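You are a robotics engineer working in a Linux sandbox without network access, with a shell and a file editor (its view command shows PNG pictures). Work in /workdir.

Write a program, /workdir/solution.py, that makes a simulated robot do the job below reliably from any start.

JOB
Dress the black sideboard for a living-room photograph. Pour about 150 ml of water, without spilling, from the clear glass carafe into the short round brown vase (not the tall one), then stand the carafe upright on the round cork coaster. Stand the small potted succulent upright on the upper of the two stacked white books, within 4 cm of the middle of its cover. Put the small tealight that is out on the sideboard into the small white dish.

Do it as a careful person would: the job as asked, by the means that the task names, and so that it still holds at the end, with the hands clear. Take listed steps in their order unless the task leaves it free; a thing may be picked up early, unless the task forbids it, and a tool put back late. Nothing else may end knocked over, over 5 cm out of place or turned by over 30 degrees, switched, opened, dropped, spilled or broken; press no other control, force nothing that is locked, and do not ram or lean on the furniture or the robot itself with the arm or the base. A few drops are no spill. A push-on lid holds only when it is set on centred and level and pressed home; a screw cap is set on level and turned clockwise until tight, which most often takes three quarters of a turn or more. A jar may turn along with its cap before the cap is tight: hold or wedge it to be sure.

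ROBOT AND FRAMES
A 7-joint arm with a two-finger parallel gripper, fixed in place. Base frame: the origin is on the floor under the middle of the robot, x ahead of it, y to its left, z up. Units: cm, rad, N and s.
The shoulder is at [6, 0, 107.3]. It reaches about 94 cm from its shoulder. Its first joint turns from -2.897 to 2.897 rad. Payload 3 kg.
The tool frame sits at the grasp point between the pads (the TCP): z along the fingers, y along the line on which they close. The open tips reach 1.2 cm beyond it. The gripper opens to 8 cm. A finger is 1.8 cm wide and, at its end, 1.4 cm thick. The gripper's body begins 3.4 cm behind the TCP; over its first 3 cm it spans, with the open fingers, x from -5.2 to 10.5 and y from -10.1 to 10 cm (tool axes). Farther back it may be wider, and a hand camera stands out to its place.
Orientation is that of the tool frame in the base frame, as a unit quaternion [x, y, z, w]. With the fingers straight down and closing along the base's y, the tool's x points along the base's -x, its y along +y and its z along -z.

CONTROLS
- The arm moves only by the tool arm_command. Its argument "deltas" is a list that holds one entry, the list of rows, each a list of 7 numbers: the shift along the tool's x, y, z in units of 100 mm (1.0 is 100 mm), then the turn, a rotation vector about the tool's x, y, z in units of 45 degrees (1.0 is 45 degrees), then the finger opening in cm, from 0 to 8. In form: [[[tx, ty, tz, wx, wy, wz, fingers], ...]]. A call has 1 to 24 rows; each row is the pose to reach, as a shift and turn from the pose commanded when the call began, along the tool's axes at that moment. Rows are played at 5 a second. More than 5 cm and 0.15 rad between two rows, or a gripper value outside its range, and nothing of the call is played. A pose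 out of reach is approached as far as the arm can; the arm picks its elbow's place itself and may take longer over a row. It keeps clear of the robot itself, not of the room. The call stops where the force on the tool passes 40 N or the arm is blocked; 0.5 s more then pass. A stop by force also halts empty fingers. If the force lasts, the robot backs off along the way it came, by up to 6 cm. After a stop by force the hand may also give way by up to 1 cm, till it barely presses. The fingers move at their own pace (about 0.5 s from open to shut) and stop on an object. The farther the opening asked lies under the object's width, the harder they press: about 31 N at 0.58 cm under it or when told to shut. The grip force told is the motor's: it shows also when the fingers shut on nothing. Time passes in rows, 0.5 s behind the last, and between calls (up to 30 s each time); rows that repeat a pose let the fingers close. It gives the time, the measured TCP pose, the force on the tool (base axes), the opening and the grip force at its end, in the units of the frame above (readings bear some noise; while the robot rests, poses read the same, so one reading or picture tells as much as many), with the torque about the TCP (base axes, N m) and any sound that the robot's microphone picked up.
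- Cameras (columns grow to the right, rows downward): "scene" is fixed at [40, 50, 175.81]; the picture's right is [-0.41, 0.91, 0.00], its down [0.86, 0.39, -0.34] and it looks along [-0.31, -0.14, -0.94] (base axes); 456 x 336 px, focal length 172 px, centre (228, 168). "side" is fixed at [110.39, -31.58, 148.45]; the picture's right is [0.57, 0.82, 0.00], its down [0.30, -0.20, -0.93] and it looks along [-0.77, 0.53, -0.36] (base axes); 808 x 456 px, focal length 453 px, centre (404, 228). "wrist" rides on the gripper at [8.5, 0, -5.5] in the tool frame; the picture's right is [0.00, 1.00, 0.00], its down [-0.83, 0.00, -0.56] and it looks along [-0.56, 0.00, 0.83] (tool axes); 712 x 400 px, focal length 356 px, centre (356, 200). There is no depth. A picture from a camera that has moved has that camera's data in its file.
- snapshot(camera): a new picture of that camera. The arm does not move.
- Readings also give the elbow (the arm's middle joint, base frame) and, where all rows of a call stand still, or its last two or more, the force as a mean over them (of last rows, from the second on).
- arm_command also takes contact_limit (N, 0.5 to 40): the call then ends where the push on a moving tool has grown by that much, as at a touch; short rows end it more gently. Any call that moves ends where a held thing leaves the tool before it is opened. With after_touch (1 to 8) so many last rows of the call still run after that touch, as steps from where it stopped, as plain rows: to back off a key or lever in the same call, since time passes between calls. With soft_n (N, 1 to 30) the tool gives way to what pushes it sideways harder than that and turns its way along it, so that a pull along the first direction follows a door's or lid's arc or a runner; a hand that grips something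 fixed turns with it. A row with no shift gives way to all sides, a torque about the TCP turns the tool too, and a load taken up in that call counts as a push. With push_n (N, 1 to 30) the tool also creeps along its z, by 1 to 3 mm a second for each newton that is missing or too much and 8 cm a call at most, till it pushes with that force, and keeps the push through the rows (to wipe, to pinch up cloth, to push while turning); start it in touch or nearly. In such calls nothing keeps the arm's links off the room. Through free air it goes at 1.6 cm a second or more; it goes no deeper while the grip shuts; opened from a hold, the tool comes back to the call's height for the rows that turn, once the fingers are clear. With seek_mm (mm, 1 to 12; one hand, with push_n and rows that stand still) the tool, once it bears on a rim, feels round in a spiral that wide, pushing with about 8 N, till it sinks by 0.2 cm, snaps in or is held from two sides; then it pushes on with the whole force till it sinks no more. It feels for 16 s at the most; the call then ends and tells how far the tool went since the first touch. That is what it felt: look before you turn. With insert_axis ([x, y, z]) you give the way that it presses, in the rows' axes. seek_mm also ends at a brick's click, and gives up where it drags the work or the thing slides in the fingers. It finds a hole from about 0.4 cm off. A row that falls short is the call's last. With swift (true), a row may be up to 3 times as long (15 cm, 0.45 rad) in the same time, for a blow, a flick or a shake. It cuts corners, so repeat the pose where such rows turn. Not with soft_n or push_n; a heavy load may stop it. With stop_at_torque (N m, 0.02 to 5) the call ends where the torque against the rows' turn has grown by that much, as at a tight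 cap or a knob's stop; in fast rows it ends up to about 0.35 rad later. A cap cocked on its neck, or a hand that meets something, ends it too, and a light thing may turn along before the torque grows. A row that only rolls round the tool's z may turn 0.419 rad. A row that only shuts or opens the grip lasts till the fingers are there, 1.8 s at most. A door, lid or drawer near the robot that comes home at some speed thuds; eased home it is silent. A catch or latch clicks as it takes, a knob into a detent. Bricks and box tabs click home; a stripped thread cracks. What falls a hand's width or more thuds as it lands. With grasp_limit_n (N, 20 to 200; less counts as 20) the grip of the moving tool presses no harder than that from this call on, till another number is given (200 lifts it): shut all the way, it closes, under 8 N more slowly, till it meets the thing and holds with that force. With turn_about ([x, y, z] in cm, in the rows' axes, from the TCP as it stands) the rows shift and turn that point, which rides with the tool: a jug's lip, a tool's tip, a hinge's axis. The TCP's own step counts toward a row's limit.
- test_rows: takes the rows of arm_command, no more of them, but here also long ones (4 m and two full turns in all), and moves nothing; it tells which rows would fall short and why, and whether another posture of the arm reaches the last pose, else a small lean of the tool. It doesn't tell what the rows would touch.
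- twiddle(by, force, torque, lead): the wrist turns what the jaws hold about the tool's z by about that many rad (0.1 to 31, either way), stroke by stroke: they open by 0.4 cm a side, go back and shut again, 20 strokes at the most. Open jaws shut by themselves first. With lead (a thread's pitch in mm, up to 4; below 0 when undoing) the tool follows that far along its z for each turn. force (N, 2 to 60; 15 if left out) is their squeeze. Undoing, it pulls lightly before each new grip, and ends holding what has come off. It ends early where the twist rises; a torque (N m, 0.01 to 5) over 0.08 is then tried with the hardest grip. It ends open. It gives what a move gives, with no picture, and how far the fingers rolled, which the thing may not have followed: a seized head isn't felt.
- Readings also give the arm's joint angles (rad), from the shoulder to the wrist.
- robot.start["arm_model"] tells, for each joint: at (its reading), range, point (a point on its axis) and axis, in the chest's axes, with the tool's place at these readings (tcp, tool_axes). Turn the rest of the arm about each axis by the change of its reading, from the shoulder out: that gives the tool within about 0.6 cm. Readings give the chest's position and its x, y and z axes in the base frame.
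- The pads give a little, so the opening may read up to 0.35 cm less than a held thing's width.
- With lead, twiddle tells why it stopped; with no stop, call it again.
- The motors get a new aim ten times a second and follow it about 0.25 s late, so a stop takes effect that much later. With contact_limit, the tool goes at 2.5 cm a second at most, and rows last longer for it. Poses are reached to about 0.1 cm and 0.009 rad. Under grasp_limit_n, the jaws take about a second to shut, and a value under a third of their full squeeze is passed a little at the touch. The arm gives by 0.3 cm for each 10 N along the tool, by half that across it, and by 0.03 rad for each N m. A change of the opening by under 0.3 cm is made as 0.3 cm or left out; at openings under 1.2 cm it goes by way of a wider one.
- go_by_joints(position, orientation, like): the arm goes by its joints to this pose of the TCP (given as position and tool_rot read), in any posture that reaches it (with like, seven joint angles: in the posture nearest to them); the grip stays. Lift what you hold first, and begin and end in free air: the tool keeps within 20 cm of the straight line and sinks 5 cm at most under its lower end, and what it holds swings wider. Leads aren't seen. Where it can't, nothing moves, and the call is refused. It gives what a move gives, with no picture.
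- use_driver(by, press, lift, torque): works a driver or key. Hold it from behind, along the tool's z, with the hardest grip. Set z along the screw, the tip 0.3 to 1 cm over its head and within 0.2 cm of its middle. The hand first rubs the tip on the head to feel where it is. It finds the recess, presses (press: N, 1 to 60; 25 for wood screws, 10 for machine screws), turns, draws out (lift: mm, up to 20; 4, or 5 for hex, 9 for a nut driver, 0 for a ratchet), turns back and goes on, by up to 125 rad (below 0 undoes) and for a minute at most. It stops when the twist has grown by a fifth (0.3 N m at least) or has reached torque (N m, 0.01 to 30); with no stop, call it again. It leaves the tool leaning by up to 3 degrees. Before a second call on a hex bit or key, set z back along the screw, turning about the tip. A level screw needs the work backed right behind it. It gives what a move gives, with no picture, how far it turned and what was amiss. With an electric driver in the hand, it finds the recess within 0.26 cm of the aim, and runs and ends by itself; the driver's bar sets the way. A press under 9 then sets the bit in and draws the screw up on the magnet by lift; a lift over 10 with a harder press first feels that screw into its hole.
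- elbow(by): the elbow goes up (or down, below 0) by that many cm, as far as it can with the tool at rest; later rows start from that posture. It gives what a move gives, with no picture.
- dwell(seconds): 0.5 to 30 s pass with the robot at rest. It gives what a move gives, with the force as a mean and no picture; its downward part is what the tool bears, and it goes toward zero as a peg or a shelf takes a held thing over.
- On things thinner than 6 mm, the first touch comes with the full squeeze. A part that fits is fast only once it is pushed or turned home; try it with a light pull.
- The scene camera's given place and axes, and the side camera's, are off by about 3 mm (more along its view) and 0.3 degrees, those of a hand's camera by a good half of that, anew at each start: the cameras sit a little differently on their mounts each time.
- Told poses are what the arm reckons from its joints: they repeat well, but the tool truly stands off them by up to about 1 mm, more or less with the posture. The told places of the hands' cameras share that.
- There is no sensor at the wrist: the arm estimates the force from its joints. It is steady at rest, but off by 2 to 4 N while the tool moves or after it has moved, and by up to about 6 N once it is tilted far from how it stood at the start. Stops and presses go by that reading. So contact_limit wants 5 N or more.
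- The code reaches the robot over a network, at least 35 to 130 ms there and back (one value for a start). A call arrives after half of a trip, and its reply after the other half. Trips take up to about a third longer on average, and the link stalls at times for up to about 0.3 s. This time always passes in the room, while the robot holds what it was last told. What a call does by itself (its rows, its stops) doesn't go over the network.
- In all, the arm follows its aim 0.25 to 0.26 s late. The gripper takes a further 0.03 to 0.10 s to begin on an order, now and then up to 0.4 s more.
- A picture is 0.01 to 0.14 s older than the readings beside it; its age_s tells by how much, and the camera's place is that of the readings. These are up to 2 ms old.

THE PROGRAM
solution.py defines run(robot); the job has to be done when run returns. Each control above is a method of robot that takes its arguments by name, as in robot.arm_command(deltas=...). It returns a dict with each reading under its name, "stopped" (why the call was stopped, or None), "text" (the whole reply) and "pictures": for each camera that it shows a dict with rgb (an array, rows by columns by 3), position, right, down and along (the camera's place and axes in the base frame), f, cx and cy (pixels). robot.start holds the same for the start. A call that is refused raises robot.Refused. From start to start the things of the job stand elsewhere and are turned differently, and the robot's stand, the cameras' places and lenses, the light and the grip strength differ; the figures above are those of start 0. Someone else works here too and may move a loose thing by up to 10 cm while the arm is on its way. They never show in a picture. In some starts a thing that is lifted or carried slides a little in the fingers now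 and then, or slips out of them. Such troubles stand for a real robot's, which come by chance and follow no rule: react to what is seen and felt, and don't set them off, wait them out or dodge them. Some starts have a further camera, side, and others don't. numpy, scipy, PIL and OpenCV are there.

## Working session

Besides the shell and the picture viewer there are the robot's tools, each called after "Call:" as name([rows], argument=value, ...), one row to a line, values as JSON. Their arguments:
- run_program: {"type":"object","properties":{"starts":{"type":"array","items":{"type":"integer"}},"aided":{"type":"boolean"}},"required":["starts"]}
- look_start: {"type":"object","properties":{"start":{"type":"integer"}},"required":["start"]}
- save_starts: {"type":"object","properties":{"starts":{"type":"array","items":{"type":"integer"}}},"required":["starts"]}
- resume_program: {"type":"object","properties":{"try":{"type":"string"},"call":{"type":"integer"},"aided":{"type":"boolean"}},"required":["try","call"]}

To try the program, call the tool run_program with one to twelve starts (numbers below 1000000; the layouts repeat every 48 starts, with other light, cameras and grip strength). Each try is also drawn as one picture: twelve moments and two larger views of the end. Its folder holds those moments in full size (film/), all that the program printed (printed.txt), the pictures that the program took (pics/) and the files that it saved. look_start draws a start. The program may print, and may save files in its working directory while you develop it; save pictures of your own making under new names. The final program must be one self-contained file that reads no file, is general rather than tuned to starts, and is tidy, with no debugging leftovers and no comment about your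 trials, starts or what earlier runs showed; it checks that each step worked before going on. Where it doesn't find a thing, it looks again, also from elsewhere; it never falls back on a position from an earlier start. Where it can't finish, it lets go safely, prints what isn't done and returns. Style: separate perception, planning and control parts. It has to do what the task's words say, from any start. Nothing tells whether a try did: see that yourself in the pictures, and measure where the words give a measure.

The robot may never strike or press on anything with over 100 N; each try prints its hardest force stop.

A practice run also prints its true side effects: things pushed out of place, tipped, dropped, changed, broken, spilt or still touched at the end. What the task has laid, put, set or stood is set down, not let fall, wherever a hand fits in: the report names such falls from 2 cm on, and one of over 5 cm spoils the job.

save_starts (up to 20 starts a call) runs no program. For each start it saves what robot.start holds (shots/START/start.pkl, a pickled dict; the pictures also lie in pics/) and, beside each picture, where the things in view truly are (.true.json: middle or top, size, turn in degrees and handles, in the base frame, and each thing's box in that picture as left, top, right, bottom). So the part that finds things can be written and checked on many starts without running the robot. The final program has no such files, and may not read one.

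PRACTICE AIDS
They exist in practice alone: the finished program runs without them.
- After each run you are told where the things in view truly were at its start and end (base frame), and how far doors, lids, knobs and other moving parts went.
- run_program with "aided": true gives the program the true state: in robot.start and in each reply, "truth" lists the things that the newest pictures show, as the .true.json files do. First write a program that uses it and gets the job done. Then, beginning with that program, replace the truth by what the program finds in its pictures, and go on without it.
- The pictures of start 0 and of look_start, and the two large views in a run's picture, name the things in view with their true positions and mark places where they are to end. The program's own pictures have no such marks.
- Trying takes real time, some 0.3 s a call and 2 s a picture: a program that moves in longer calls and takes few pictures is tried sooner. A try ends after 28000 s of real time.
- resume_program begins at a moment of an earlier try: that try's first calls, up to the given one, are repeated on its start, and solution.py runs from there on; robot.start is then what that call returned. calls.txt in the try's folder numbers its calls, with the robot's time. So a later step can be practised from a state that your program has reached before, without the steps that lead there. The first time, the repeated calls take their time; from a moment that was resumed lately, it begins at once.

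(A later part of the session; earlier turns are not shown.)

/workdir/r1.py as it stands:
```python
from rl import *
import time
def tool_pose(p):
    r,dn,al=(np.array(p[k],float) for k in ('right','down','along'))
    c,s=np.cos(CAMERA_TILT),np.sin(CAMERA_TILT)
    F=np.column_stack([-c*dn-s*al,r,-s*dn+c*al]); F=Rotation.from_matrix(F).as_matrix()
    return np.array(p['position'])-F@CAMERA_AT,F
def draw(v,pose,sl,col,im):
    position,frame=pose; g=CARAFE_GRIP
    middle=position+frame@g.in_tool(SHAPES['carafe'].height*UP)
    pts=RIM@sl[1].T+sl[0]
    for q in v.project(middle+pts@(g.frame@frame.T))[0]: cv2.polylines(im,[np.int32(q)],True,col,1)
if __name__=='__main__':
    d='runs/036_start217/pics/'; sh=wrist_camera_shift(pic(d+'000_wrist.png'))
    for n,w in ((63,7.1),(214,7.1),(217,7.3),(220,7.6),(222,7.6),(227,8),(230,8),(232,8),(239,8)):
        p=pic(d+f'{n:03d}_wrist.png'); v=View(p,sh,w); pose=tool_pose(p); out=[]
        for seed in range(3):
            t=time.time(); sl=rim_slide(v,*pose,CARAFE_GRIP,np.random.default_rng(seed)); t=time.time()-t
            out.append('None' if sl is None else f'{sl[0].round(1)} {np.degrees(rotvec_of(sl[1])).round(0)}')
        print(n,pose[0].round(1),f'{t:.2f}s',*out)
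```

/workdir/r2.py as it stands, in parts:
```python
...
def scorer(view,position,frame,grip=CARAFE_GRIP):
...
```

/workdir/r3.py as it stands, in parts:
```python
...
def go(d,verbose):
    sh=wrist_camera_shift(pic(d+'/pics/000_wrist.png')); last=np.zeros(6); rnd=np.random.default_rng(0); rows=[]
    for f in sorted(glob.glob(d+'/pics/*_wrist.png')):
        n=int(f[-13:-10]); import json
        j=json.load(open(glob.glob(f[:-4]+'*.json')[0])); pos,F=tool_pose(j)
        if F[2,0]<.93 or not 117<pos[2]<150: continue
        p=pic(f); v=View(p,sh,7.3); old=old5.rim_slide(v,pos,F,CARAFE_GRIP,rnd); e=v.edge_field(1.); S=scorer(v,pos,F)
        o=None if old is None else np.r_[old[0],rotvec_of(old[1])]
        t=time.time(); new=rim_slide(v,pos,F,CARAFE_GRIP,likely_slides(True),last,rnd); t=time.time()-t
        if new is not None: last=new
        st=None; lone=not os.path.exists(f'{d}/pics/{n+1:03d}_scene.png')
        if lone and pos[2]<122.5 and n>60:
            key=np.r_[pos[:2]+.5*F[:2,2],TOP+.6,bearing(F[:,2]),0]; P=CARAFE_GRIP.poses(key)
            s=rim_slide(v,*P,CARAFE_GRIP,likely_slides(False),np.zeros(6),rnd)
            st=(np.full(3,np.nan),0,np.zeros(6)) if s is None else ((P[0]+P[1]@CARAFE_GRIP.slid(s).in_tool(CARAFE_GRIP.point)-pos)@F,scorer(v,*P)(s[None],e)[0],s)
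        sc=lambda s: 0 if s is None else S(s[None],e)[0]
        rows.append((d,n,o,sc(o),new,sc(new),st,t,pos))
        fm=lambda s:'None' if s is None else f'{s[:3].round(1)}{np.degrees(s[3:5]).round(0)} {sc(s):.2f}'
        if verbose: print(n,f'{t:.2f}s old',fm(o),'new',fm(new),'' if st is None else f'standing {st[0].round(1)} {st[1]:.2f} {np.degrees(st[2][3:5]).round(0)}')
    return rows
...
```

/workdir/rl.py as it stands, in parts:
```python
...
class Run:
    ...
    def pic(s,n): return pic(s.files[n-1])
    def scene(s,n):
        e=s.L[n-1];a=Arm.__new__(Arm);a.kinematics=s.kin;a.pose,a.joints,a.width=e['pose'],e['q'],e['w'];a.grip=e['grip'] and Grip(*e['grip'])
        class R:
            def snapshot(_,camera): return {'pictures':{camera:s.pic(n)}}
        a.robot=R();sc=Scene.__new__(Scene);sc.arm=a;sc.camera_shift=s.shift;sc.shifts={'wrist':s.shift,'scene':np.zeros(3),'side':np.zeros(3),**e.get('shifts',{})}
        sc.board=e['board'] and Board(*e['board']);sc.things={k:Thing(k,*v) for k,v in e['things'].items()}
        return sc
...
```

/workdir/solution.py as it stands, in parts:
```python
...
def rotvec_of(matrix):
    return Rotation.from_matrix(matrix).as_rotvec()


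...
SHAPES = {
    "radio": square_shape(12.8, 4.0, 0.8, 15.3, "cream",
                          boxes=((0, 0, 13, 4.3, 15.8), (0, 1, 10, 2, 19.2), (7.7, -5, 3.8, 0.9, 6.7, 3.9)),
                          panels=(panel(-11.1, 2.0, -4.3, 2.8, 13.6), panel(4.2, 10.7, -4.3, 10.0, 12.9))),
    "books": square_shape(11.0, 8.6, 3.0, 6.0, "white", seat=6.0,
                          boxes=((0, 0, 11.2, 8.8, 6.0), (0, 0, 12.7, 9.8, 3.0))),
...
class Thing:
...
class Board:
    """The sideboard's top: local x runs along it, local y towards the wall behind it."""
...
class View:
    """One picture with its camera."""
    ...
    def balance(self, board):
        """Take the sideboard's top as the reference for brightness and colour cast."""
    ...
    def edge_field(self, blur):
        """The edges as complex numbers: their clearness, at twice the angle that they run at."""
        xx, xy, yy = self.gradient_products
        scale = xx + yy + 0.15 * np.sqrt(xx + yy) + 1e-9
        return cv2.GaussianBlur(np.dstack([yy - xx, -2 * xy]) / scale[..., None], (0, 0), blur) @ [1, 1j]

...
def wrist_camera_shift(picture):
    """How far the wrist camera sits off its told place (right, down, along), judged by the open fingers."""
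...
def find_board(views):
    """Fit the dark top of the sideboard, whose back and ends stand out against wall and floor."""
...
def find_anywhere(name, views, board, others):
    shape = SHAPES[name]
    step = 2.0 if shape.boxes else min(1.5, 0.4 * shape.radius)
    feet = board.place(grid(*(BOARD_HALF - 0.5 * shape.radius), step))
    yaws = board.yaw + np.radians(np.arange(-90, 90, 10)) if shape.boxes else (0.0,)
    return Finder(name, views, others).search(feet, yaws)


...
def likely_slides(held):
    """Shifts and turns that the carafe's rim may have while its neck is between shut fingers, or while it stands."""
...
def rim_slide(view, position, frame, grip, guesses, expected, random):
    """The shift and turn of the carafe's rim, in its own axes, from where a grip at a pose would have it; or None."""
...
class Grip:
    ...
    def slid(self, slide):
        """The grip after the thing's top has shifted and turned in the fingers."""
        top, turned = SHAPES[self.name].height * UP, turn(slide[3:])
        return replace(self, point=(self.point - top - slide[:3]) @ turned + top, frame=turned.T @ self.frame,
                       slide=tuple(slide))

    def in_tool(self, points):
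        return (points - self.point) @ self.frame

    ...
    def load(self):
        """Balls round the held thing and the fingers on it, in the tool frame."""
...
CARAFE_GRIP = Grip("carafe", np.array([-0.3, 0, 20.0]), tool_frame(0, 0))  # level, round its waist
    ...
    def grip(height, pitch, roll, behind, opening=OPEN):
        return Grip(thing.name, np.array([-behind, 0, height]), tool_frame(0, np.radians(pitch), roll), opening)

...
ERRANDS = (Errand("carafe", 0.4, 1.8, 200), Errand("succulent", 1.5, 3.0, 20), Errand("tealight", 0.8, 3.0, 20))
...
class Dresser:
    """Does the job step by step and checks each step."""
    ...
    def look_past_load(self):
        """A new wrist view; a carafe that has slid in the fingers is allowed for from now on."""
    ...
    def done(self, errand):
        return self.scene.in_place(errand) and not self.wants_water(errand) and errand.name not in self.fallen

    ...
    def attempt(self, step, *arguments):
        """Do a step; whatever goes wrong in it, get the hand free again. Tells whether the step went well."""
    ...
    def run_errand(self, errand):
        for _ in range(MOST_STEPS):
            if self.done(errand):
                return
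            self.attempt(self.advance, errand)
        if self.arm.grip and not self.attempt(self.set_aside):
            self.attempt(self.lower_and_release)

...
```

```bash
cd /workdir && export OMP_NUM_THREADS=1 OPENBLAS_NUM_THREADS=1 && cat > r5.py <<'E'
from r3 import *
import json
out=[]; rnd=np.random.default_rng(0)
for d in sorted(glob.glob('runs/02[5679]_*')+glob.glob('runs/03[056]_*')):
    sh=wrist_camera_shift(pic(d+'/pics/000_wrist.png')); prev=None
    for f in sorted(glob.glob(d+'/pics/*_wrist.png')):
        n=int(f[-13:-10]); pos,F=tool_pose(json.load(open(glob.glob(f[:-4]+'*.json')[0])))
        if prev is not None and F[2,0]>.99 and abs(pos[2]-118.2)<.7 and 2.3<(pos-prev)@F[:,2]<3.7 and not os.path.exists(f'{d}/pics/{n+1:03d}_scene.png'):
            v=View(pic(f),sh,8.); P=(pos+3*F[:,2],F); o=old5.rim_slide(v,*P,CARAFE_GRIP,rnd); s=rim_slide(v,*P,CARAFE_GRIP,likely_slides(False),CARAFE_GRIP.slide,rnd)
            if o is None or s is None: print(d,n,'None',o is None,s is None); break
            off=lambda s: CARAFE_GRIP.slid(s).in_tool(CARAFE_GRIP.point)
            a,b=off(np.r_[o[0],rotvec_of(o[1])]),off(s); out.append(np.r_[b,abs(a-b).max(),scorer(v,*P)(s[None],v.edge_field(1.))[0]])
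            if abs(a-b).max()>.2: print(d,n,a.round(1),b.round(1),out[-1][-1].round(2))
            break
        prev=pos
out=np.array(out); print(len(out),'min',out.min(0).round(2),'max',out.max(0).round(2))
E
python3 r5.py; cp solution.py v/final_v6.py; md5sum solution.py; python3 -m pyflakes solution.py 2>/dev/null | head
```

```text
84 min [-0.06 -0.26 -0.53  0.    0.42] max [0.38 0.24 0.59 0.17 0.68]
7a7e12e51187ab327f27fdc2c8115a98  solution.py
```

Call:
run_program(starts=[217,216,162])

```text
start 217: the program ran to its end; ended at 312 s after 292 calls; force stops 0; side effects: none; picture: runs/038_start217/film.png
truly, at the start (base frame, cm): carafe middle [43.2, -0.3, 110.8], turned 173.0 degrees; round vase middle [46.6, 54.5, 106.7], turned -176.0 degrees; coaster middle [63.0, 4.7, 98.5], turned 0.0 degrees; succulent middle [41.6, -25.6, 103.4], turned 150.0 degrees; travel guide middle [49.9, 29.7, 102.7], turned -86.0 degrees; tealight middle [40.5, -45.9, 99.0], turned 10.0 degrees; trinket dish middle [63.4, -8.9, 99.4], turned -113.0 degrees
truly, at the end (base frame, cm): carafe middle [63.6, 5.2, 111.4], turned 154.0 degrees; round vase middle [46.6, 54.5, 106.7], turned -176.0 degrees; coaster middle [63.0, 4.7, 98.5], turned 0.0 degrees; succulent middle [50.2, 29.9, 109.4], turned -111.0 degrees; travel guide middle [49.9, 29.7, 102.7], turned -86.0 degrees; tealight middle [63.1, -9.3, 99.8], turned 65.0 degrees; trinket dish middle [63.4, -8.9, 99.4], turned -113.0 degrees
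truly, parts that move: travel guide cover turns from 0 (shut) to 178 (open) degrees: -0 at the start, -0 to -0 on the way, -0 at the end; gardening book cover turns from 0 (shut) to 178 (open) degrees: -0 at the start, -0 to -0 on the way, -0 at the end; radio volume knob turns from 0 (shut) to 270 (open) degrees: 0 at the start, 0 to 0 on the way, 0 at the end; radio tuning knob turns from 0 (shut) to 270 (open) degrees: 0 at the start, 0 to 0 on the way, 0 at the end; top drawer slides from 0 (shut) to 300 (open) mm: 0 at the start, 0 to 0 on the way, 0 at the end
Done, with about 148 ml poured.

start 216: the program ran to its end; ended at 356 s after 345 calls; force stops 0; side effects: none; picture: runs/038_start216/film.png
truly, at the start (base frame, cm): carafe middle [58.3, 27.9, 110.8], turned -132.0 degrees; round vase middle [18.2, 70.2, 106.7], turned -136.0 degrees; coaster middle [62.9, 45.5, 98.5], turned -130.0 degrees; succulent middle [69.4, 13.9, 103.4], turned 132.0 degrees; travel guide middle [32.2, 52.4, 102.7], turned -41.0 degrees; tealight middle [88.5, -2.2, 99.0], turned 93.0 degrees; trinket dish middle [74.7, 33.2, 99.4], turned -47.0 degrees
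truly, at the end (base frame, cm): carafe middle [63.4, 45.2, 111.4], turned -90.0 degrees; round vase middle [18.2, 70.2, 106.7], turned -136.0 degrees; coaster middle [62.9, 45.5, 98.5], turned -130.0 degrees; succulent middle [32.4, 52.6, 109.4], turned -161.0 degrees; travel guide middle [32.2, 52.4, 102.7], turned -41.0 degrees; tealight middle [74.5, 32.7, 99.8], turned 105.0 degrees; trinket dish middle [74.7, 33.2, 99.4], turned -47.0 degrees
truly, parts that move: radio volume knob turns from 0 (shut) to 270 (open) degrees: 0 at the start, 0 to 0 on the way, 0 at the end; radio tuning knob turns from 0 (shut) to 270 (open) degrees: 0 at the start, 0 to 0 on the way, 0 at the end; travel guide cover turns from 0 (shut) to 178 (open) degrees: -0 at the start, -0 to -0 on the way, -0 at the end; gardening book cover turns from 0 (shut) to 178 (open) degrees: -0 at the start, -0 to -0 on the way, -0 at the end; top drawer slides from 0 (shut) to 300 (open) mm: 0 at the start, 0 to 0 on the way, 0 at the end
Setback: the radio moved.
Setback: the radio moved.
Done, with about 161 ml poured.

start 162: the program ran to its end; ended at 357 s after 315 calls; force stops 0; side effects: none; picture: runs/038_start162/film.png
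truly, at the start (base frame, cm): carafe middle [51.6, 32.5, 110.8], turned -21.0 degrees; round vase middle [7.2, 75.4, 106.7], turned 130.0 degrees; coaster middle [63.5, 49.1, 98.5], turned -172.0 degrees; succulent middle [64.6, 9.6, 103.4], turned 2.0 degrees; travel guide middle [24.4, 60.3, 102.7], turned -41.0 degrees; tealight middle [54.9, 16.1, 99.0], turned -67.0 degrees; trinket dish middle [67.1, 27.8, 99.4], turned -135.0 degrees
truly, at the end (base frame, cm): carafe middle [63.5, 48.9, 111.4], turned -18.0 degrees; round vase middle [7.2, 75.4, 106.7], turned 130.0 degrees; coaster middle [63.5, 49.1, 98.5], turned -172.0 degrees; succulent middle [24.4, 60.4, 109.4], turned 80.0 degrees; travel guide middle [24.4, 60.3, 102.7], turned -41.0 degrees; tealight middle [66.9, 28.0, 99.8], turned -136.0 degrees; trinket dish middle [67.1, 27.8, 99.4], turned -135.0 degrees
truly, parts that move: travel guide cover turns from 0 (shut) to 178 (open) degrees: -0 at the start, -0 to -0 on the way, -0 at the end; gardening book cover turns from 0 (shut) to 178 (open) degrees: -0 at the start, -0 to -0 on the way, -0 at the end; radio volume knob turns from 0 (shut) to 270 (open) degrees: 0 at the start, 0 to 0 on the way, 0 at the end; top drawer slides from 0 (shut) to 300 (open) mm: 0 at the start, 0 to 0 on the way, 0 at the end; radio tuning knob turns from 0 (shut) to 270 (open) degrees: 0 at the start, 0 to 0 on the way, 0 at the end
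Done, with about 148 ml poured.
```

```bash
cd /workdir && export OMP_NUM_THREADS=1 OPENBLAS_NUM_THREADS=1 && cat > r6.py <<'E'
from r1 import *
import pickle,dataclasses
d='runs/036_start217/pics/'; sh=wrist_camera_shift(pic(d+'000_wrist.png'))
fs=sorted(glob.glob(d+'*_wrist.png'))
views=[View(pic(d+'001_scene.png'))]+[View(pic(f),sh,8.) for f in fs[1:5]]
board=find_board(views); things={}
for v in views: v.balance(board)
for n in SHAPES: things[n]=find_anywhere(n,views,board,list(things.values()))
st=pickle.load(open(sorted(glob.glob('shots/*/start.pkl'))[0],'rb'))
L=lambda x: np.asarray(x).tolist()
open('solution.py','w').write(open('v/final_v6.py').read()+f'''

def wrist_camera_shift(p): return np.array({L(sh)})
def run(robot):
    class R:
        start = dict(robot.start, arm_model={ {k:L(v) for k,v in st['arm_model'].items()} }, pictures=dict(wrist=None))
        def __getattr__(s, n): return getattr(robot, n)
    d = Dresser(R()); a = d.arm
    d.scene.board = Board(*[np.array(x) if isinstance(x, list) else x for x in {[L(x) for x in dataclasses.astuple(board)]}])
    d.scene.things = {{n: Thing(n, np.array(f), y) for n, f, y in {[(n,L(t.foot),float(t.yaw)) for n,t in things.items()]}}}
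    d.scene.known = set(d.scene.things) - {{"carafe"}}; d.poured = 150; a.grip = CARAFE_GRIP
    read = a.read
    def loud(r):
        read(r)
        if r["position"][2] < 122: print(r["time_s"], r["position"], r["force"], r["width"], (r["stopped"] or "")[:40])
    a.read = loud
    if a.width > 7.9:
        d.centre_on_waist = lambda w: None
        d.attempt(d.release); del d.centre_on_waist
    else:
        a.opening = 0; d.look_past_load(); print(np.round(a.grip.slide, 2))
    d.run_errand(ERRANDS[0]); print(d.done(ERRANDS[0]))
''')
E
python3 r6.py && python3 -c "import solution"
```

```text
(no output)
```

Call:
resume_program(try="036_start217", call=211)

```text
start 217: the program ran to its end; ended at 344 s after 106 calls; force stops 1, the hardest at 42 N; side effects: none; picture: runs/039_start217/film.png
truly, at the start (base frame, cm): carafe middle [43.2, -0.3, 110.8], turned 173.0 degrees; round vase middle [46.6, 54.5, 106.7], turned -176.0 degrees; coaster middle [63.0, 4.7, 98.5], turned 0.0 degrees; succulent middle [41.6, -25.6, 103.4], turned 150.0 degrees; travel guide middle [49.9, 29.7, 102.7], turned -86.0 degrees; tealight middle [40.5, -45.9, 99.0], turned 10.0 degrees; trinket dish middle [63.4, -8.9, 99.4], turned -113.0 degrees
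truly, at the end (base frame, cm): carafe middle [63.5, 3.8, 111.4], turned 75.0 degrees; round vase middle [46.6, 54.5, 106.7], turned -176.0 degrees; coaster middle [63.4, 3.9, 98.5], turned 2.0 degrees; succulent middle [41.6, -25.6, 103.4], turned 150.0 degrees; travel guide middle [49.9, 29.7, 102.7], turned -86.0 degrees; tealight middle [40.5, -45.9, 99.0], turned 10.0 degrees; trinket dish middle [63.4, -8.9, 99.4], turned -113.0 degrees
truly, parts that move: travel guide cover turns from 0 (shut) to 178 (open) degrees: -0 at the start, -0 to -0 on the way, -0 at the end; gardening book cover turns from 0 (shut) to 178 (open) degrees: -0 at the start, -0 to -0 on the way, -0 at the end; radio volume knob turns from 0 (shut) to 270 (open) degrees: 0 at the start, 0 to 0 on the way, 0 at the end; radio tuning knob turns from 0 (shut) to 270 (open) degrees: 0 at the start, 0 to 0 on the way, 0 at the end
208.9 [60.82, 2.92, 116.09] [5.2, 3.6, 15.6] 8.02 
210.9 [56.76, -0.16, 115.94] [-0.3, 0.5, 26.9] 8.02 
212.4 [56.76, -0.22, 115.87] [-2.2, 1.9, 26.3] 8.0 
Setback: the carafe stayed between the fingers.
234.1 [62.44, 3.06, 120.05] [2.1, 0.7, -3.3] 7.55 
Setback: nothing bears the carafe.
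251.9 [48.47, 4.11, 119.46] [0.1, 3.4, -8.2] 7.55 
Setback: nothing bears the carafe.
267.1 [47.23, 3.68, 120.09] [1.4, 1.2, -5.6] 7.34 stopped in row 15: the force on the tool
268.1 [47.19, 3.72, 120.12] [1.3, 0.8, -5.7] 7.34 
269.7 [47.24, 3.65, 120.15] [2.9, 1.2, 1.9] 8.0 
271.6 [47.32, 3.65, 119.79] [2.7, 0.2, 0.7] 8.0 stopped in row 4: the force on the tool 
272.6 [47.24, 3.69, 119.83] [2.8, 0.0, 1.3] 8.0 
274.5 [47.43, 3.73, 119.33] [1.9, 0.2, 2.1] 8.0 stopped in row 4: the force on the tool 
275.5 [47.43, 3.73, 119.36] [1.9, 0.2, 2.2] 8.0 
277.4 [47.52, 3.69, 119.09] [3.5, 0.5, 1.5] 8.0 stopped in row 4: the force on the tool 
278.4 [47.52, 3.7, 119.09] [3.4, 0.4, 1.3] 8.0 
280.5 [47.87, 3.72, 118.2] [2.5, -0.3, 3.1] 8.0 
281.8 [48.21, 3.64, 118.16] [2.1, 1.1, 0.6] 8.0 
284.4 [47.45, 0.75, 117.87] [1.8, 1.3, 2.5] 8.0 
287.1 [46.31, -4.02, 117.22] [1.3, 1.0, 1.6] 8.0 
288.8 [46.31, -4.02, 117.22] [1.1, 0.9, 1.7] 0.0 
290.5 [46.31, -4.02, 117.22] [1.2, 0.8, 1.6] 8.0 
Setback: the carafe moved.
296.1 [61.73, -9.26, 119.23] [1.4, -0.2, 3.3] 8.0 
302.9 [44.44, -17.0, 121.23] [2.5, 0.5, 2.8] 8.0 
305.1 [44.45, -17.01, 121.23] [1.9, 0.3, 3.3] 8.0 
308.0 [47.36, -5.58, 118.13] [1.0, 0.4, 2.2] 8.0 
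311.4 [48.32, -2.5, 118.23] [1.3, -0.1, 2.9] 8.0 
314.9 [49.12, 0.48, 118.16] [1.0, 1.0, 2.7] 8.0 
316.4 [49.04, 0.49, 118.12] [1.5, -0.2, 2.8] 7.06 
326.2 [63.17, 3.52, 120.23] [3.5, -0.6, -3.8] 7.06 
329.2 [63.1, 3.49, 118.73] [2.4, 0.5, -0.9] 7.06 stopped in row 12: the force on the tool
330.3 [63.11, 3.49, 118.73] [2.6, 0.5, -1.5] 7.06 
331.8 [63.11, 3.49, 118.73] [3.2, 0.1, 2.6] 8.0 
334.9 [60.59, 1.91, 118.72] [2.9, 0.4, 3.1] 8.0 
336.9 [56.35, -0.67, 118.78] [2.9, -0.7, 2.3] 8.0 
338.6 [56.32, -0.72, 118.78] [3.1, 0.6, 2.7] 0.0 
340.4 [56.32, -0.72, 118.78] [3.1, 0.5, 2.7] 8.0 
True
```

Call:
resume_program(try="036_start217", call=195)

```text
start 217: the program ran to its end; ended at 220 s after 26 calls; force stops 0; side effects: none; picture: runs/040_start217/film.png
truly, at the start (base frame, cm): carafe middle [43.2, -0.3, 110.8], turned 173.0 degrees; round vase middle [46.6, 54.5, 106.7], turned -176.0 degrees; coaster middle [63.0, 4.7, 98.5], turned 0.0 degrees; succulent middle [41.6, -25.6, 103.4], turned 150.0 degrees; travel guide middle [49.9, 29.7, 102.7], turned -86.0 degrees; tealight middle [40.5, -45.9, 99.0], turned 10.0 degrees; trinket dish middle [63.4, -8.9, 99.4], turned -113.0 degrees
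truly, at the end (base frame, cm): carafe middle [63.1, 4.9, 111.4], turned 114.0 degrees; round vase middle [46.6, 54.5, 106.7], turned -176.0 degrees; coaster middle [63.0, 4.7, 98.5], turned 0.0 degrees; succulent middle [41.6, -25.6, 103.4], turned 150.0 degrees; travel guide middle [49.9, 29.7, 102.7], turned -86.0 degrees; tealight middle [40.5, -45.9, 99.0], turned 10.0 degrees; trinket dish middle [63.4, -8.9, 99.4], turned -113.0 degrees
truly, parts that move: radio volume knob turns from 0 (shut) to 270 (open) degrees: 0 at the start, 0 to 0 on the way, 0 at the end; radio tuning knob turns from 0 (shut) to 270 (open) degrees: 0 at the start, 0 to 0 on the way, 0 at the end; travel guide cover turns from 0 (shut) to 178 (open) degrees: -0 at the start, -0 to -0 on the way, -0 at the end; gardening book cover turns from 0 (shut) to 178 (open) degrees: -0 at the start, -0 to -0 on the way, -0 at the end; top drawer slides from 0 (shut) to 300 (open) mm: 0 at the start, 0 to 0 on the way, 0 at the end
[ 0.58 -0.38 -0.95  0.12  0.11  0.  ]
193.7 [62.76, 4.38, 121.23] [2.5, 0.2, -3.7] 7.28 
196.8 [62.7, 4.36, 119.73] [2.9, -0.1, -0.8] 7.28 stopped in row 13: the force on the tool
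197.8 [62.7, 4.36, 119.73] [3.0, -0.1, -1.8] 7.28 
199.3 [62.7, 4.36, 119.74] [3.0, 0.4, 2.3] 8.0 
201.4 [62.77, 4.5, 118.8] [2.8, -0.8, 3.5] 8.0 
205.2 [60.32, 2.86, 118.34] [3.6, 0.2, 3.6] 8.0 
207.2 [56.33, -0.14, 117.89] [3.6, 1.0, 2.4] 8.0 
208.9 [56.34, -0.12, 117.89] [3.8, 0.9, 2.1] 0.0 
210.7 [56.34, -0.12, 117.89] [3.6, 1.0, 2.3] 8.0 
True
```

```bash
cd /workdir && cp solution.py /tmp/harness217.py && cp v/final_v6.py solution.py && md5sum solution.py
```

```text
7a7e12e51187ab327f27fdc2c8115a98  solution.py
```

Call:
run_program(starts=[218,219,220,223,224,225,227,228,229,230,231,232])

```text
start 218: the program ran to its end; ended at 342 s after 331 calls; force stops 0; side effects: none; picture: runs/041_start218/film.png
truly, at the start (base frame, cm): carafe middle [32.0, 29.6, 110.8], turned 140.0 degrees; round vase middle [5.0, 66.3, 106.7], turned 47.0 degrees; coaster middle [53.2, 47.8, 98.5], turned 105.0 degrees; succulent middle [47.7, 17.8, 103.4], turned 80.0 degrees; travel guide middle [24.2, 53.4, 102.7], turned -41.0 degrees; tealight middle [78.1, -0.7, 99.0], turned -2.0 degrees; trinket dish middle [69.1, 31.0, 99.4], turned 178.0 degrees
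truly, at the end (base frame, cm): carafe middle [53.1, 48.6, 111.4], turned 116.0 degrees; round vase middle [5.0, 66.3, 106.7], turned 47.0 degrees; coaster middle [53.2, 47.8, 98.5], turned 106.0 degrees; succulent middle [24.7, 53.7, 109.4], turned 128.0 degrees; travel guide middle [24.2, 53.4, 102.7], turned -41.0 degrees; tealight middle [69.1, 31.3, 99.8], turned -20.0 degrees; trinket dish middle [69.1, 31.0, 99.4], turned 178.0 degrees
truly, parts that move: travel guide cover turns from 0 (shut) to 178 (open) degrees: -0 at the start, -0 to -0 on the way, -0 at the end; gardening book cover turns from 0 (shut) to 178 (open) degrees: -0 at the start, -0 to -0 on the way, -0 at the end; top drawer slides from 0 (shut) to 300 (open) mm: 0 at the start, 0 to 0 on the way, 0 at the end; radio volume knob turns from 0 (shut) to 270 (open) degrees: 0 at the start, 0 to 0 on the way, 0 at the end; radio tuning knob turns from 0 (shut) to 270 (open) degrees: 0 at the start, 0 to 0 on the way, 0 at the end
Done, with about 149 ml poured.

start 219: the program ran to its end; ended at 352 s after 316 calls; force stops 0; side effects: none; picture: runs/041_start219/film.png
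truly, at the start (base frame, cm): carafe middle [39.2, 35.1, 110.8], turned 17.0 degrees; round vase middle [18.3, 76.7, 106.7], turned 34.0 degrees; coaster middle [46.3, 55.9, 98.5], turned -96.0 degrees; succulent middle [53.3, 25.4, 103.4], turned 153.0 degrees; travel guide middle [26.1, 51.5, 102.7], turned -41.0 degrees; tealight middle [64.6, 21.0, 99.0], turned -90.0 degrees; trinket dish middle [69.1, 32.0, 99.4], turned 153.0 degrees
truly, at the end (base frame, cm): carafe middle [46.6, 55.7, 111.4], turned 49.0 degrees; round vase middle [18.3, 76.7, 106.7], turned 34.0 degrees; coaster middle [46.3, 55.9, 98.5], turned -96.0 degrees; succulent middle [25.9, 51.8, 109.4], turned -166.0 degrees; travel guide middle [26.1, 51.5, 102.7], turned -41.0 degrees; tealight middle [69.1, 32.1, 99.8], turned 37.0 degrees; trinket dish middle [69.1, 32.0, 99.4], turned 153.0 degrees
truly, parts that move: travel guide cover turns from 0 (shut) to 178 (open) degrees: -0 at the start, -0 to -0 on the way, -0 at the end; gardening book cover turns from 0 (shut) to 178 (open) degrees: -0 at the start, -0 to -0 on the way, -0 at the end; radio volume knob turns from 0 (shut) to 270 (open) degrees: 0 at the start, 0 to 0 on the way, 0 at the end; top drawer slides from 0 (shut) to 300 (open) mm: 0 at the start, 0 to 0 on the way, 0 at the end; radio tuning knob turns from 0 (shut) to 270 (open) degrees: 0 at the start, 0 to 0 on the way, 0 at the end
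Done, with about 144 ml poured.

start 220: the program ran to its end; ended at 336 s after 309 calls; force stops 0; side effects: none; picture: runs/041_start220/film.png
truly, at the start (base frame, cm): carafe middle [25.9, 37.8, 110.8], turned 45.0 degrees; round vase middle [12.0, 85.5, 106.7], turned 46.0 degrees; coaster middle [46.4, 47.8, 98.5], turned 4.0 degrees; succulent middle [32.9, 23.8, 103.4], turned 161.0 degrees; travel guide middle [11.7, 58.9, 102.7], turned -41.0 degrees; tealight middle [46.4, 14.0, 99.0], turned -133.0 degrees; trinket dish middle [59.7, 38.7, 99.4], turned 13.0 degrees
truly, at the end (base frame, cm): carafe middle [46.7, 47.8, 111.4], turned 95.0 degrees; round vase middle [12.0, 85.5, 106.7], turned 46.0 degrees; coaster middle [46.4, 47.8, 98.5], turned 4.0 degrees; succulent middle [11.6, 59.4, 109.4], turned -135.0 degrees; travel guide middle [11.7, 58.9, 102.7], turned -41.0 degrees; tealight middle [59.6, 38.4, 99.8], turned 139.0 degrees; trinket dish middle [59.7, 38.7, 99.4], turned 13.0 degrees
truly, parts that move: travel guide cover turns from 0 (shut) to 178 (open) degrees: -0 at the start, -0 to -0 on the way, -0 at the end; gardening book cover turns from 0 (shut) to 178 (open) degrees: -0 at the start, -0 to -0 on the way, -0 at the end; top drawer slides from 0 (shut) to 300 (open) mm: 0 at the start, 0 to 0 on the way, 0 at the end; radio volume knob turns from 0 (shut) to 270 (open) degrees: 0 at the start, 0 to 0 on the way, 0 at the end
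Setback: the succulent is not where it was.
Done, with about 149 ml poured.

start 223: the program ran to its end; ended at 355 s after 313 calls; force stops 0; side effects: none; picture: runs/041_start223/film.png
truly, at the start (base frame, cm): carafe middle [35.8, 27.6, 110.8], turned 171.0 degrees; round vase middle [3.4, 65.8, 106.7], turned 120.0 degrees; coaster middle [44.3, 39.9, 98.5], turned 139.0 degrees; succulent middle [57.6, 12.6, 103.4], turned 158.0 degrees; travel guide middle [24.2, 53.3, 102.7], turned -41.0 degrees; tealight middle [68.8, 22.1, 99.0], turned 63.0 degrees; trinket dish middle [58.0, 32.1, 99.4], turned 39.0 degrees
truly, at the end (base frame, cm): carafe middle [44.4, 40.0, 111.4], turned 155.0 degrees; round vase middle [3.4, 65.8, 106.7], turned 120.0 degrees; coaster middle [44.3, 39.9, 98.5], turned 139.0 degrees; succulent middle [24.3, 53.4, 109.4], turned -153.0 degrees; travel guide middle [24.2, 53.3, 102.7], turned -41.0 degrees; tealight middle [57.8, 31.9, 99.8], turned -147.0 degrees; trinket dish middle [58.0, 32.1, 99.4], turned 39.0 degrees
truly, parts that move: travel guide cover turns from 0 (shut) to 178 (open) degrees: -0 at the start, -0 to -0 on the way, -0 at the end; gardening book cover turns from 0 (shut) to 178 (open) degrees: -0 at the start, -0 to -0 on the way, -0 at the end; radio volume knob turns from 0 (shut) to 270 (open) degrees: 0 at the start, 0 to 0 on the way, 0 at the end; radio tuning knob turns from 0 (shut) to 270 (open) degrees: 0 at the start, 0 to 0 on the way, 0 at the end; top drawer slides from 0 (shut) to 300 (open) mm: 0 at the start, 0 to 0 on the way, 0 at the end
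Setback: the succulent is not where it was.
Done, with about 150 ml poured.

start 224: the program ran to its end; ended at 303 s after 266 calls; force stops 0; side effects: none; picture: runs/041_start224/film.png
truly, at the start (base frame, cm): carafe middle [50.0, 13.3, 110.8], turned 0.0 degrees; round vase middle [72.8, 60.7, 106.7], turned -99.0 degrees; coaster middle [68.0, 13.3, 98.5], turned 0.0 degrees; succulent middle [42.5, -3.8, 103.4], turned -44.0 degrees; travel guide middle [54.9, 38.3, 102.7], turned -86.0 degrees; tealight middle [52.8, -40.7, 99.0], turned -150.0 degrees; trinket dish middle [60.2, -6.9, 99.4], turned -25.0 degrees
truly, at the end (base frame, cm): carafe middle [68.1, 13.3, 111.4], turned 7.0 degrees; round vase middle [72.8, 60.7, 106.7], turned -99.0 degrees; coaster middle [68.0, 13.3, 98.5], turned 0.0 degrees; succulent middle [54.6, 38.3, 109.4], turned -30.0 degrees; travel guide middle [54.9, 38.3, 102.7], turned -86.0 degrees; tealight middle [60.5, -6.6, 99.8], turned -146.0 degrees; trinket dish middle [60.2, -6.8, 99.4], turned -25.0 degrees
truly, parts that move: travel guide cover turns from 0 (shut) to 178 (open) degrees: -0 at the start, -0 to -0 on the way, -0 at the end; gardening book cover turns from 0 (shut) to 178 (open) degrees: -0 at the start, -0 to -0 on the way, -0 at the end; top drawer slides from 0 (shut) to 300 (open) mm: 0 at the start, 0 to 0 on the way, 0 at the end; radio volume knob turns from 0 (shut) to 270 (open) degrees: 0 at the start, 0 to 0 on the way, 0 at the end; radio tuning knob turns from 0 (shut) to 270 (open) degrees: 0 at the start, 0 to 0 on the way, 0 at the end
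Done, with about 151 ml poured.

start 225: the program ran to its end; ended at 363 s after 324 calls; force stops 0; side effects: none; picture: runs/041_start225/film.png
truly, at the start (base frame, cm): carafe middle [43.4, -13.1, 110.8], turned -171.0 degrees; round vase middle [45.2, 42.4, 106.7], turned -168.0 degrees; coaster middle [68.2, -12.9, 98.5], turned -37.0 degrees; succulent middle [42.1, -30.5, 103.4], turned 73.0 degrees; travel guide middle [54.9, 18.1, 102.7], turned -86.0 degrees; tealight middle [57.2, -30.5, 99.0], turned -85.0 degrees; trinket dish middle [70.5, -28.9, 99.4], turned -164.0 degrees
truly, at the end (base frame, cm): carafe middle [68.3, -12.7, 111.4], turned 161.0 degrees; round vase middle [45.2, 42.4, 106.7], turned -168.0 degrees; coaster middle [68.2, -12.9, 98.5], turned -37.0 degrees; succulent middle [54.9, 18.1, 109.4], turned 145.0 degrees; travel guide middle [54.9, 18.1, 102.7], turned -86.0 degrees; tealight middle [70.4, -28.9, 99.8], turned -63.0 degrees; trinket dish middle [70.5, -28.9, 99.4], turned -164.0 degrees
truly, parts that move: travel guide cover turns from 0 (shut) to 178 (open) degrees: -0 at the start, -0 to -0 on the way, -0 at the end; gardening book cover turns from 0 (shut) to 178 (open) degrees: -0 at the start, -0 to -0 on the way, -0 at the end; radio volume knob turns from 0 (shut) to 270 (open) degrees: 0 at the start, 0 to 0 on the way, 0 at the end; radio tuning knob turns from 0 (shut) to 270 (open) degrees: 0 at the start, 0 to 0 on the way, 0 at the end; top drawer slides from 0 (shut) to 300 (open) mm: 0 at the start, 0 to 0 on the way, 0 at the end
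Setback: the succulent slipped out of the fingers.
Setback: the succulent moved.
Done, with about 150 ml poured.

start 227: the program ran to its end; ended at 300 s after 276 calls; force stops 0; side effects: none; picture: runs/041_start227/film.png
truly, at the start (base frame, cm): carafe middle [46.2, -6.4, 110.8], turned -87.0 degrees; round vase middle [67.3, 41.5, 106.7], turned 14.0 degrees; coaster middle [72.5, -7.8, 98.5], turned 2.0 degrees; succulent middle [53.1, -36.2, 103.4], turned -44.0 degrees; travel guide middle [54.9, 16.3, 102.7], turned -86.0 degrees; tealight middle [51.7, -47.3, 99.0], turned 27.0 degrees; trinket dish middle [72.3, -24.7, 99.4], turned 134.0 degrees
truly, at the end (base frame, cm): carafe middle [72.4, -7.8, 111.4], turned -44.0 degrees; round vase middle [67.3, 41.5, 106.7], turned 14.0 degrees; coaster middle [72.5, -7.8, 98.5], turned 2.0 degrees; succulent middle [54.8, 16.4, 109.4], turned -2.0 degrees; travel guide middle [54.9, 16.3, 102.7], turned -86.0 degrees; tealight middle [72.3, -24.6, 99.8], turned 81.0 degrees; trinket dish middle [72.3, -24.7, 99.4], turned 134.0 degrees
truly, parts that move: travel guide cover turns from 0 (shut) to 178 (open) degrees: -0 at the start, -0 to -0 on the way, -0 at the end; gardening book cover turns from 0 (shut) to 178 (open) degrees: -0 at the start, -0 to -0 on the way, -0 at the end; radio volume knob turns from 0 (shut) to 270 (open) degrees: 0 at the start, 0 to 0 on the way, 0 at the end; radio tuning knob turns from 0 (shut) to 270 (open) degrees: 0 at the start, 0 to 0 on the way, 0 at the end
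Done, with about 152 ml poured.

start 228: the program ran to its end; ended at 441 s after 374 calls; force stops 0; side effects: none; picture: runs/041_start228/film.png
truly, at the start (base frame, cm): carafe middle [39.8, 15.3, 110.8], turned 63.0 degrees; round vase middle [10.5, 59.5, 106.7], turned -135.0 degrees; coaster middle [50.3, 34.4, 98.5], turned -13.0 degrees; succulent middle [55.5, 5.6, 103.4], turned -66.0 degrees; travel guide middle [25.8, 44.7, 102.7], turned -41.0 degrees; tealight middle [69.2, -16.7, 99.0], turned 52.0 degrees; trinket dish middle [61.5, 22.3, 99.4], turned -152.0 degrees
truly, at the end (base frame, cm): carafe middle [50.3, 34.5, 111.4], turned 51.0 degrees; round vase middle [10.5, 59.5, 106.7], turned -135.0 degrees; coaster middle [50.3, 34.3, 98.5], turned -13.0 degrees; succulent middle [25.6, 44.8, 109.4], turned 55.0 degrees; travel guide middle [25.8, 44.7, 102.7], turned -41.0 degrees; tealight middle [61.7, 21.9, 99.8], turned 179.0 degrees; trinket dish middle [61.5, 22.3, 99.4], turned -152.0 degrees
truly, parts that move: radio volume knob turns from 0 (shut) to 270 (open) degrees: 0 at the start, 0 to 0 on the way, 0 at the end; travel guide cover turns from 0 (shut) to 178 (open) degrees: -0 at the start, -0 to -0 on the way, -0 at the end; gardening book cover turns from 0 (shut) to 178 (open) degrees: -0 at the start, -0 to -0 on the way, -0 at the end; radio tuning knob turns from 0 (shut) to 270 (open) degrees: 0 at the start, 0 to 0 on the way, 0 at the end; top drawer slides from 0 (shut) to 300 (open) mm: 0 at the start, 0 to 0 on the way, 0 at the end
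Setback: the carafe slid in the fingers.
Setback: the radio moved.
Done, with about 150 ml poured.

start 229: the program ran to its end; ended at 374 s after 315 calls; force stops 0; side effects: none; picture: runs/041_start229/film.png
truly, at the start (base frame, cm): carafe middle [50.0, 12.3, 110.8], turned 0.0 degrees; round vase middle [45.1, 62.5, 106.7], turned -178.0 degrees; coaster middle [70.2, 3.1, 98.5], turned -129.0 degrees; succulent middle [53.4, -11.3, 103.4], turned -113.0 degrees; travel guide middle [54.9, 37.3, 102.7], turned -86.0 degrees; tealight middle [46.4, 2.3, 99.0], turned 145.0 degrees; trinket dish middle [74.2, -13.5, 99.4], turned 28.0 degrees
truly, at the end (base frame, cm): carafe middle [70.6, 3.5, 111.4], turned -49.0 degrees; round vase middle [45.1, 62.5, 106.7], turned -178.0 degrees; coaster middle [70.2, 3.1, 98.5], turned -129.0 degrees; succulent middle [54.9, 37.5, 109.4], turned -62.0 degrees; travel guide middle [54.9, 37.3, 102.7], turned -86.0 degrees; tealight middle [73.9, -13.6, 99.8], turned 144.0 degrees; trinket dish middle [74.2, -13.5, 99.4], turned 28.0 degrees
truly, parts that move: travel guide cover turns from 0 (shut) to 178 (open) degrees: -0 at the start, -0 to -0 on the way, -0 at the end; gardening book cover turns from 0 (shut) to 178 (open) degrees: -0 at the start, -0 to -0 on the way, -0 at the end; radio volume knob turns from 0 (shut) to 270 (open) degrees: 0 at the start, 0 to 0 on the way, 0 at the end; radio tuning knob turns from 0 (shut) to 270 (open) degrees: 0 at the start, 0 to 0 on the way, 0 at the end; top drawer slides from 0 (shut) to 300 (open) mm: 0 at the start, 0 to 0 on the way, 0 at the end
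Done, with about 150 ml poured.

start 230: the program ran to its end; ended at 385 s after 375 calls; force stops 0; side effects: none; picture: runs/041_start230/film.png
truly, at the start (base frame, cm): carafe middle [36.9, 37.2, 110.8], turned 153.0 degrees; round vase middle [2.6, 76.6, 106.7], turned 144.0 degrees; coaster middle [49.9, 51.8, 98.5], turned 64.0 degrees; succulent middle [57.1, 13.0, 103.4], turned -32.0 degrees; travel guide middle [20.3, 62.7, 102.7], turned -41.0 degrees; tealight middle [72.5, 0.0, 99.0], turned 32.0 degrees; trinket dish middle [63.9, 32.7, 99.4], turned 145.0 degrees
truly, at the end (base frame, cm): carafe middle [50.2, 52.1, 111.4], turned 167.0 degrees; round vase middle [2.6, 76.6, 106.7], turned 144.0 degrees; coaster middle [49.8, 51.8, 98.5], turned 64.0 degrees; succulent middle [20.3, 63.1, 109.4], turned 1.0 degrees; travel guide middle [20.3, 62.7, 102.7], turned -41.0 degrees; tealight middle [63.6, 32.8, 99.8], turned -51.0 degrees; trinket dish middle [63.9, 32.7, 99.4], turned 144.0 degrees
truly, parts that move: travel guide cover turns from 0 (shut) to 178 (open) degrees: -0 at the start, -0 to -0 on the way, -0 at the end; gardening book cover turns from 0 (shut) to 178 (open) degrees: -0 at the start, -0 to -0 on the way, -0 at the end; top drawer slides from 0 (shut) to 300 (open) mm: 0 at the start, 0 to 0 on the way, 0 at the end; radio volume knob turns from 0 (shut) to 270 (open) degrees: 0 at the start, 0 to 0 on the way, 0 at the end; radio tuning knob turns from 0 (shut) to 270 (open) degrees: 0 at the start, 0 to 0 on the way, 0 at the end
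Setback: the tealight slipped out of the fingers.
Setback: the tealight moved.
Done, with about 149 ml poured.

start 231: the program ran to its end; ended at 323 s after 302 calls; force stops 0; side effects: none; picture: runs/041_start231/film.png
truly, at the start (base frame, cm): carafe middle [35.1, 34.1, 110.8], turned 174.0 degrees; round vase middle [11.6, 91.8, 106.7], turned -36.0 degrees; coaster middle [47.5, 57.3, 98.5], turned 81.0 degrees; succulent middle [51.0, 25.9, 103.4], turned 124.0 degrees; travel guide middle [19.8, 57.8, 102.7], turned -41.0 degrees; tealight middle [64.5, 10.9, 99.0], turned 71.0 degrees; trinket dish middle [64.4, 37.7, 99.4], turned -179.0 degrees; travel guide cover middle [20.0, 58.1, 104.0], turned to -0.0 degrees (shut 0.0, open 178.0); gardening book cover middle [20.0, 58.0, 101.0], turned to -0.0 degrees (shut 0.0, open 178.0); gardening book middle [19.8, 57.8, 99.7], turned -45.0 degrees
truly, at the end (base frame, cm): carafe middle [47.2, 57.7, 111.4], turned -130.0 degrees; round vase middle [11.6, 91.8, 106.7], turned -36.0 degrees; coaster middle [47.6, 57.3, 98.5], turned 81.0 degrees; succulent middle [19.7, 57.8, 109.4], turned 140.0 degrees; travel guide middle [19.8, 57.8, 102.7], turned -41.0 degrees; tealight middle [64.1, 37.6, 99.8], turned 49.0 degrees; trinket dish middle [64.4, 37.7, 99.4], turned -179.0 degrees
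truly, parts that move: travel guide cover turns from 0 (shut) to 178 (open) degrees: -0 at the start, -0 to -0 on the way, -0 at the end; gardening book cover turns from 0 (shut) to 178 (open) degrees: -0 at the start, -0 to -0 on the way, -0 at the end; top drawer slides from 0 (shut) to 300 (open) mm: 0 at the start, 0 to 0 on the way, 0 at the end; radio volume knob turns from 0 (shut) to 270 (open) degrees: 0 at the start, 0 to 0 on the way, 0 at the end; radio tuning knob turns from 0 (shut) to 270 (open) degrees: 0 at the start, 0 to 0 on the way, 0 at the end
Done, with about 151 ml poured.

start 232: the program ran to its end; ended at 336 s after 299 calls; force stops 0; side effects: none; picture: runs/041_start232/film.png
truly, at the start (base frame, cm): carafe middle [43.8, 6.1, 110.8], turned -157.0 degrees; round vase middle [48.2, 54.4, 106.7], turned -83.0 degrees; coaster middle [66.0, 5.8, 98.5], turned -16.0 degrees; succulent middle [41.7, -36.8, 103.4], turned 166.0 degrees; travel guide middle [49.9, 29.5, 102.7], turned -86.0 degrees; tealight middle [35.3, -23.8, 99.0], turned 8.0 degrees; trinket dish middle [59.0, -10.7, 99.4], turned 71.0 degrees
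truly, at the end (base frame, cm): carafe middle [65.8, 5.9, 111.4], turned 151.0 degrees; round vase middle [48.2, 54.4, 106.7], turned -83.0 degrees; coaster middle [66.0, 5.8, 98.5], turned -17.0 degrees; succulent middle [50.0, 29.5, 109.4], turned -54.0 degrees; travel guide middle [49.9, 29.5, 102.7], turned -86.0 degrees; tealight middle [58.8, -10.5, 99.8], turned 5.0 degrees; trinket dish middle [59.0, -10.7, 99.4], turned 71.0 degrees
truly, parts that move: travel guide cover turns from 0 (shut) to 178 (open) degrees: -0 at the start, -0 to -0 on the way, -0 at the end; gardening book cover turns from 0 (shut) to 178 (open) degrees: -0 at the start, -0 to -0 on the way, -0 at the end; radio volume knob turns from 0 (shut) to 270 (open) degrees: 0 at the start, 0 to 0 on the way, 0 at the end; top drawer slides from 0 (shut) to 300 (open) mm: 0 at the start, 0 to 0 on the way, 0 at the end; radio tuning knob turns from 0 (shut) to 270 (open) degrees: 0 at the start, 0 to 0 on the way, 0 at the end
Done, with about 147 ml poured.
```

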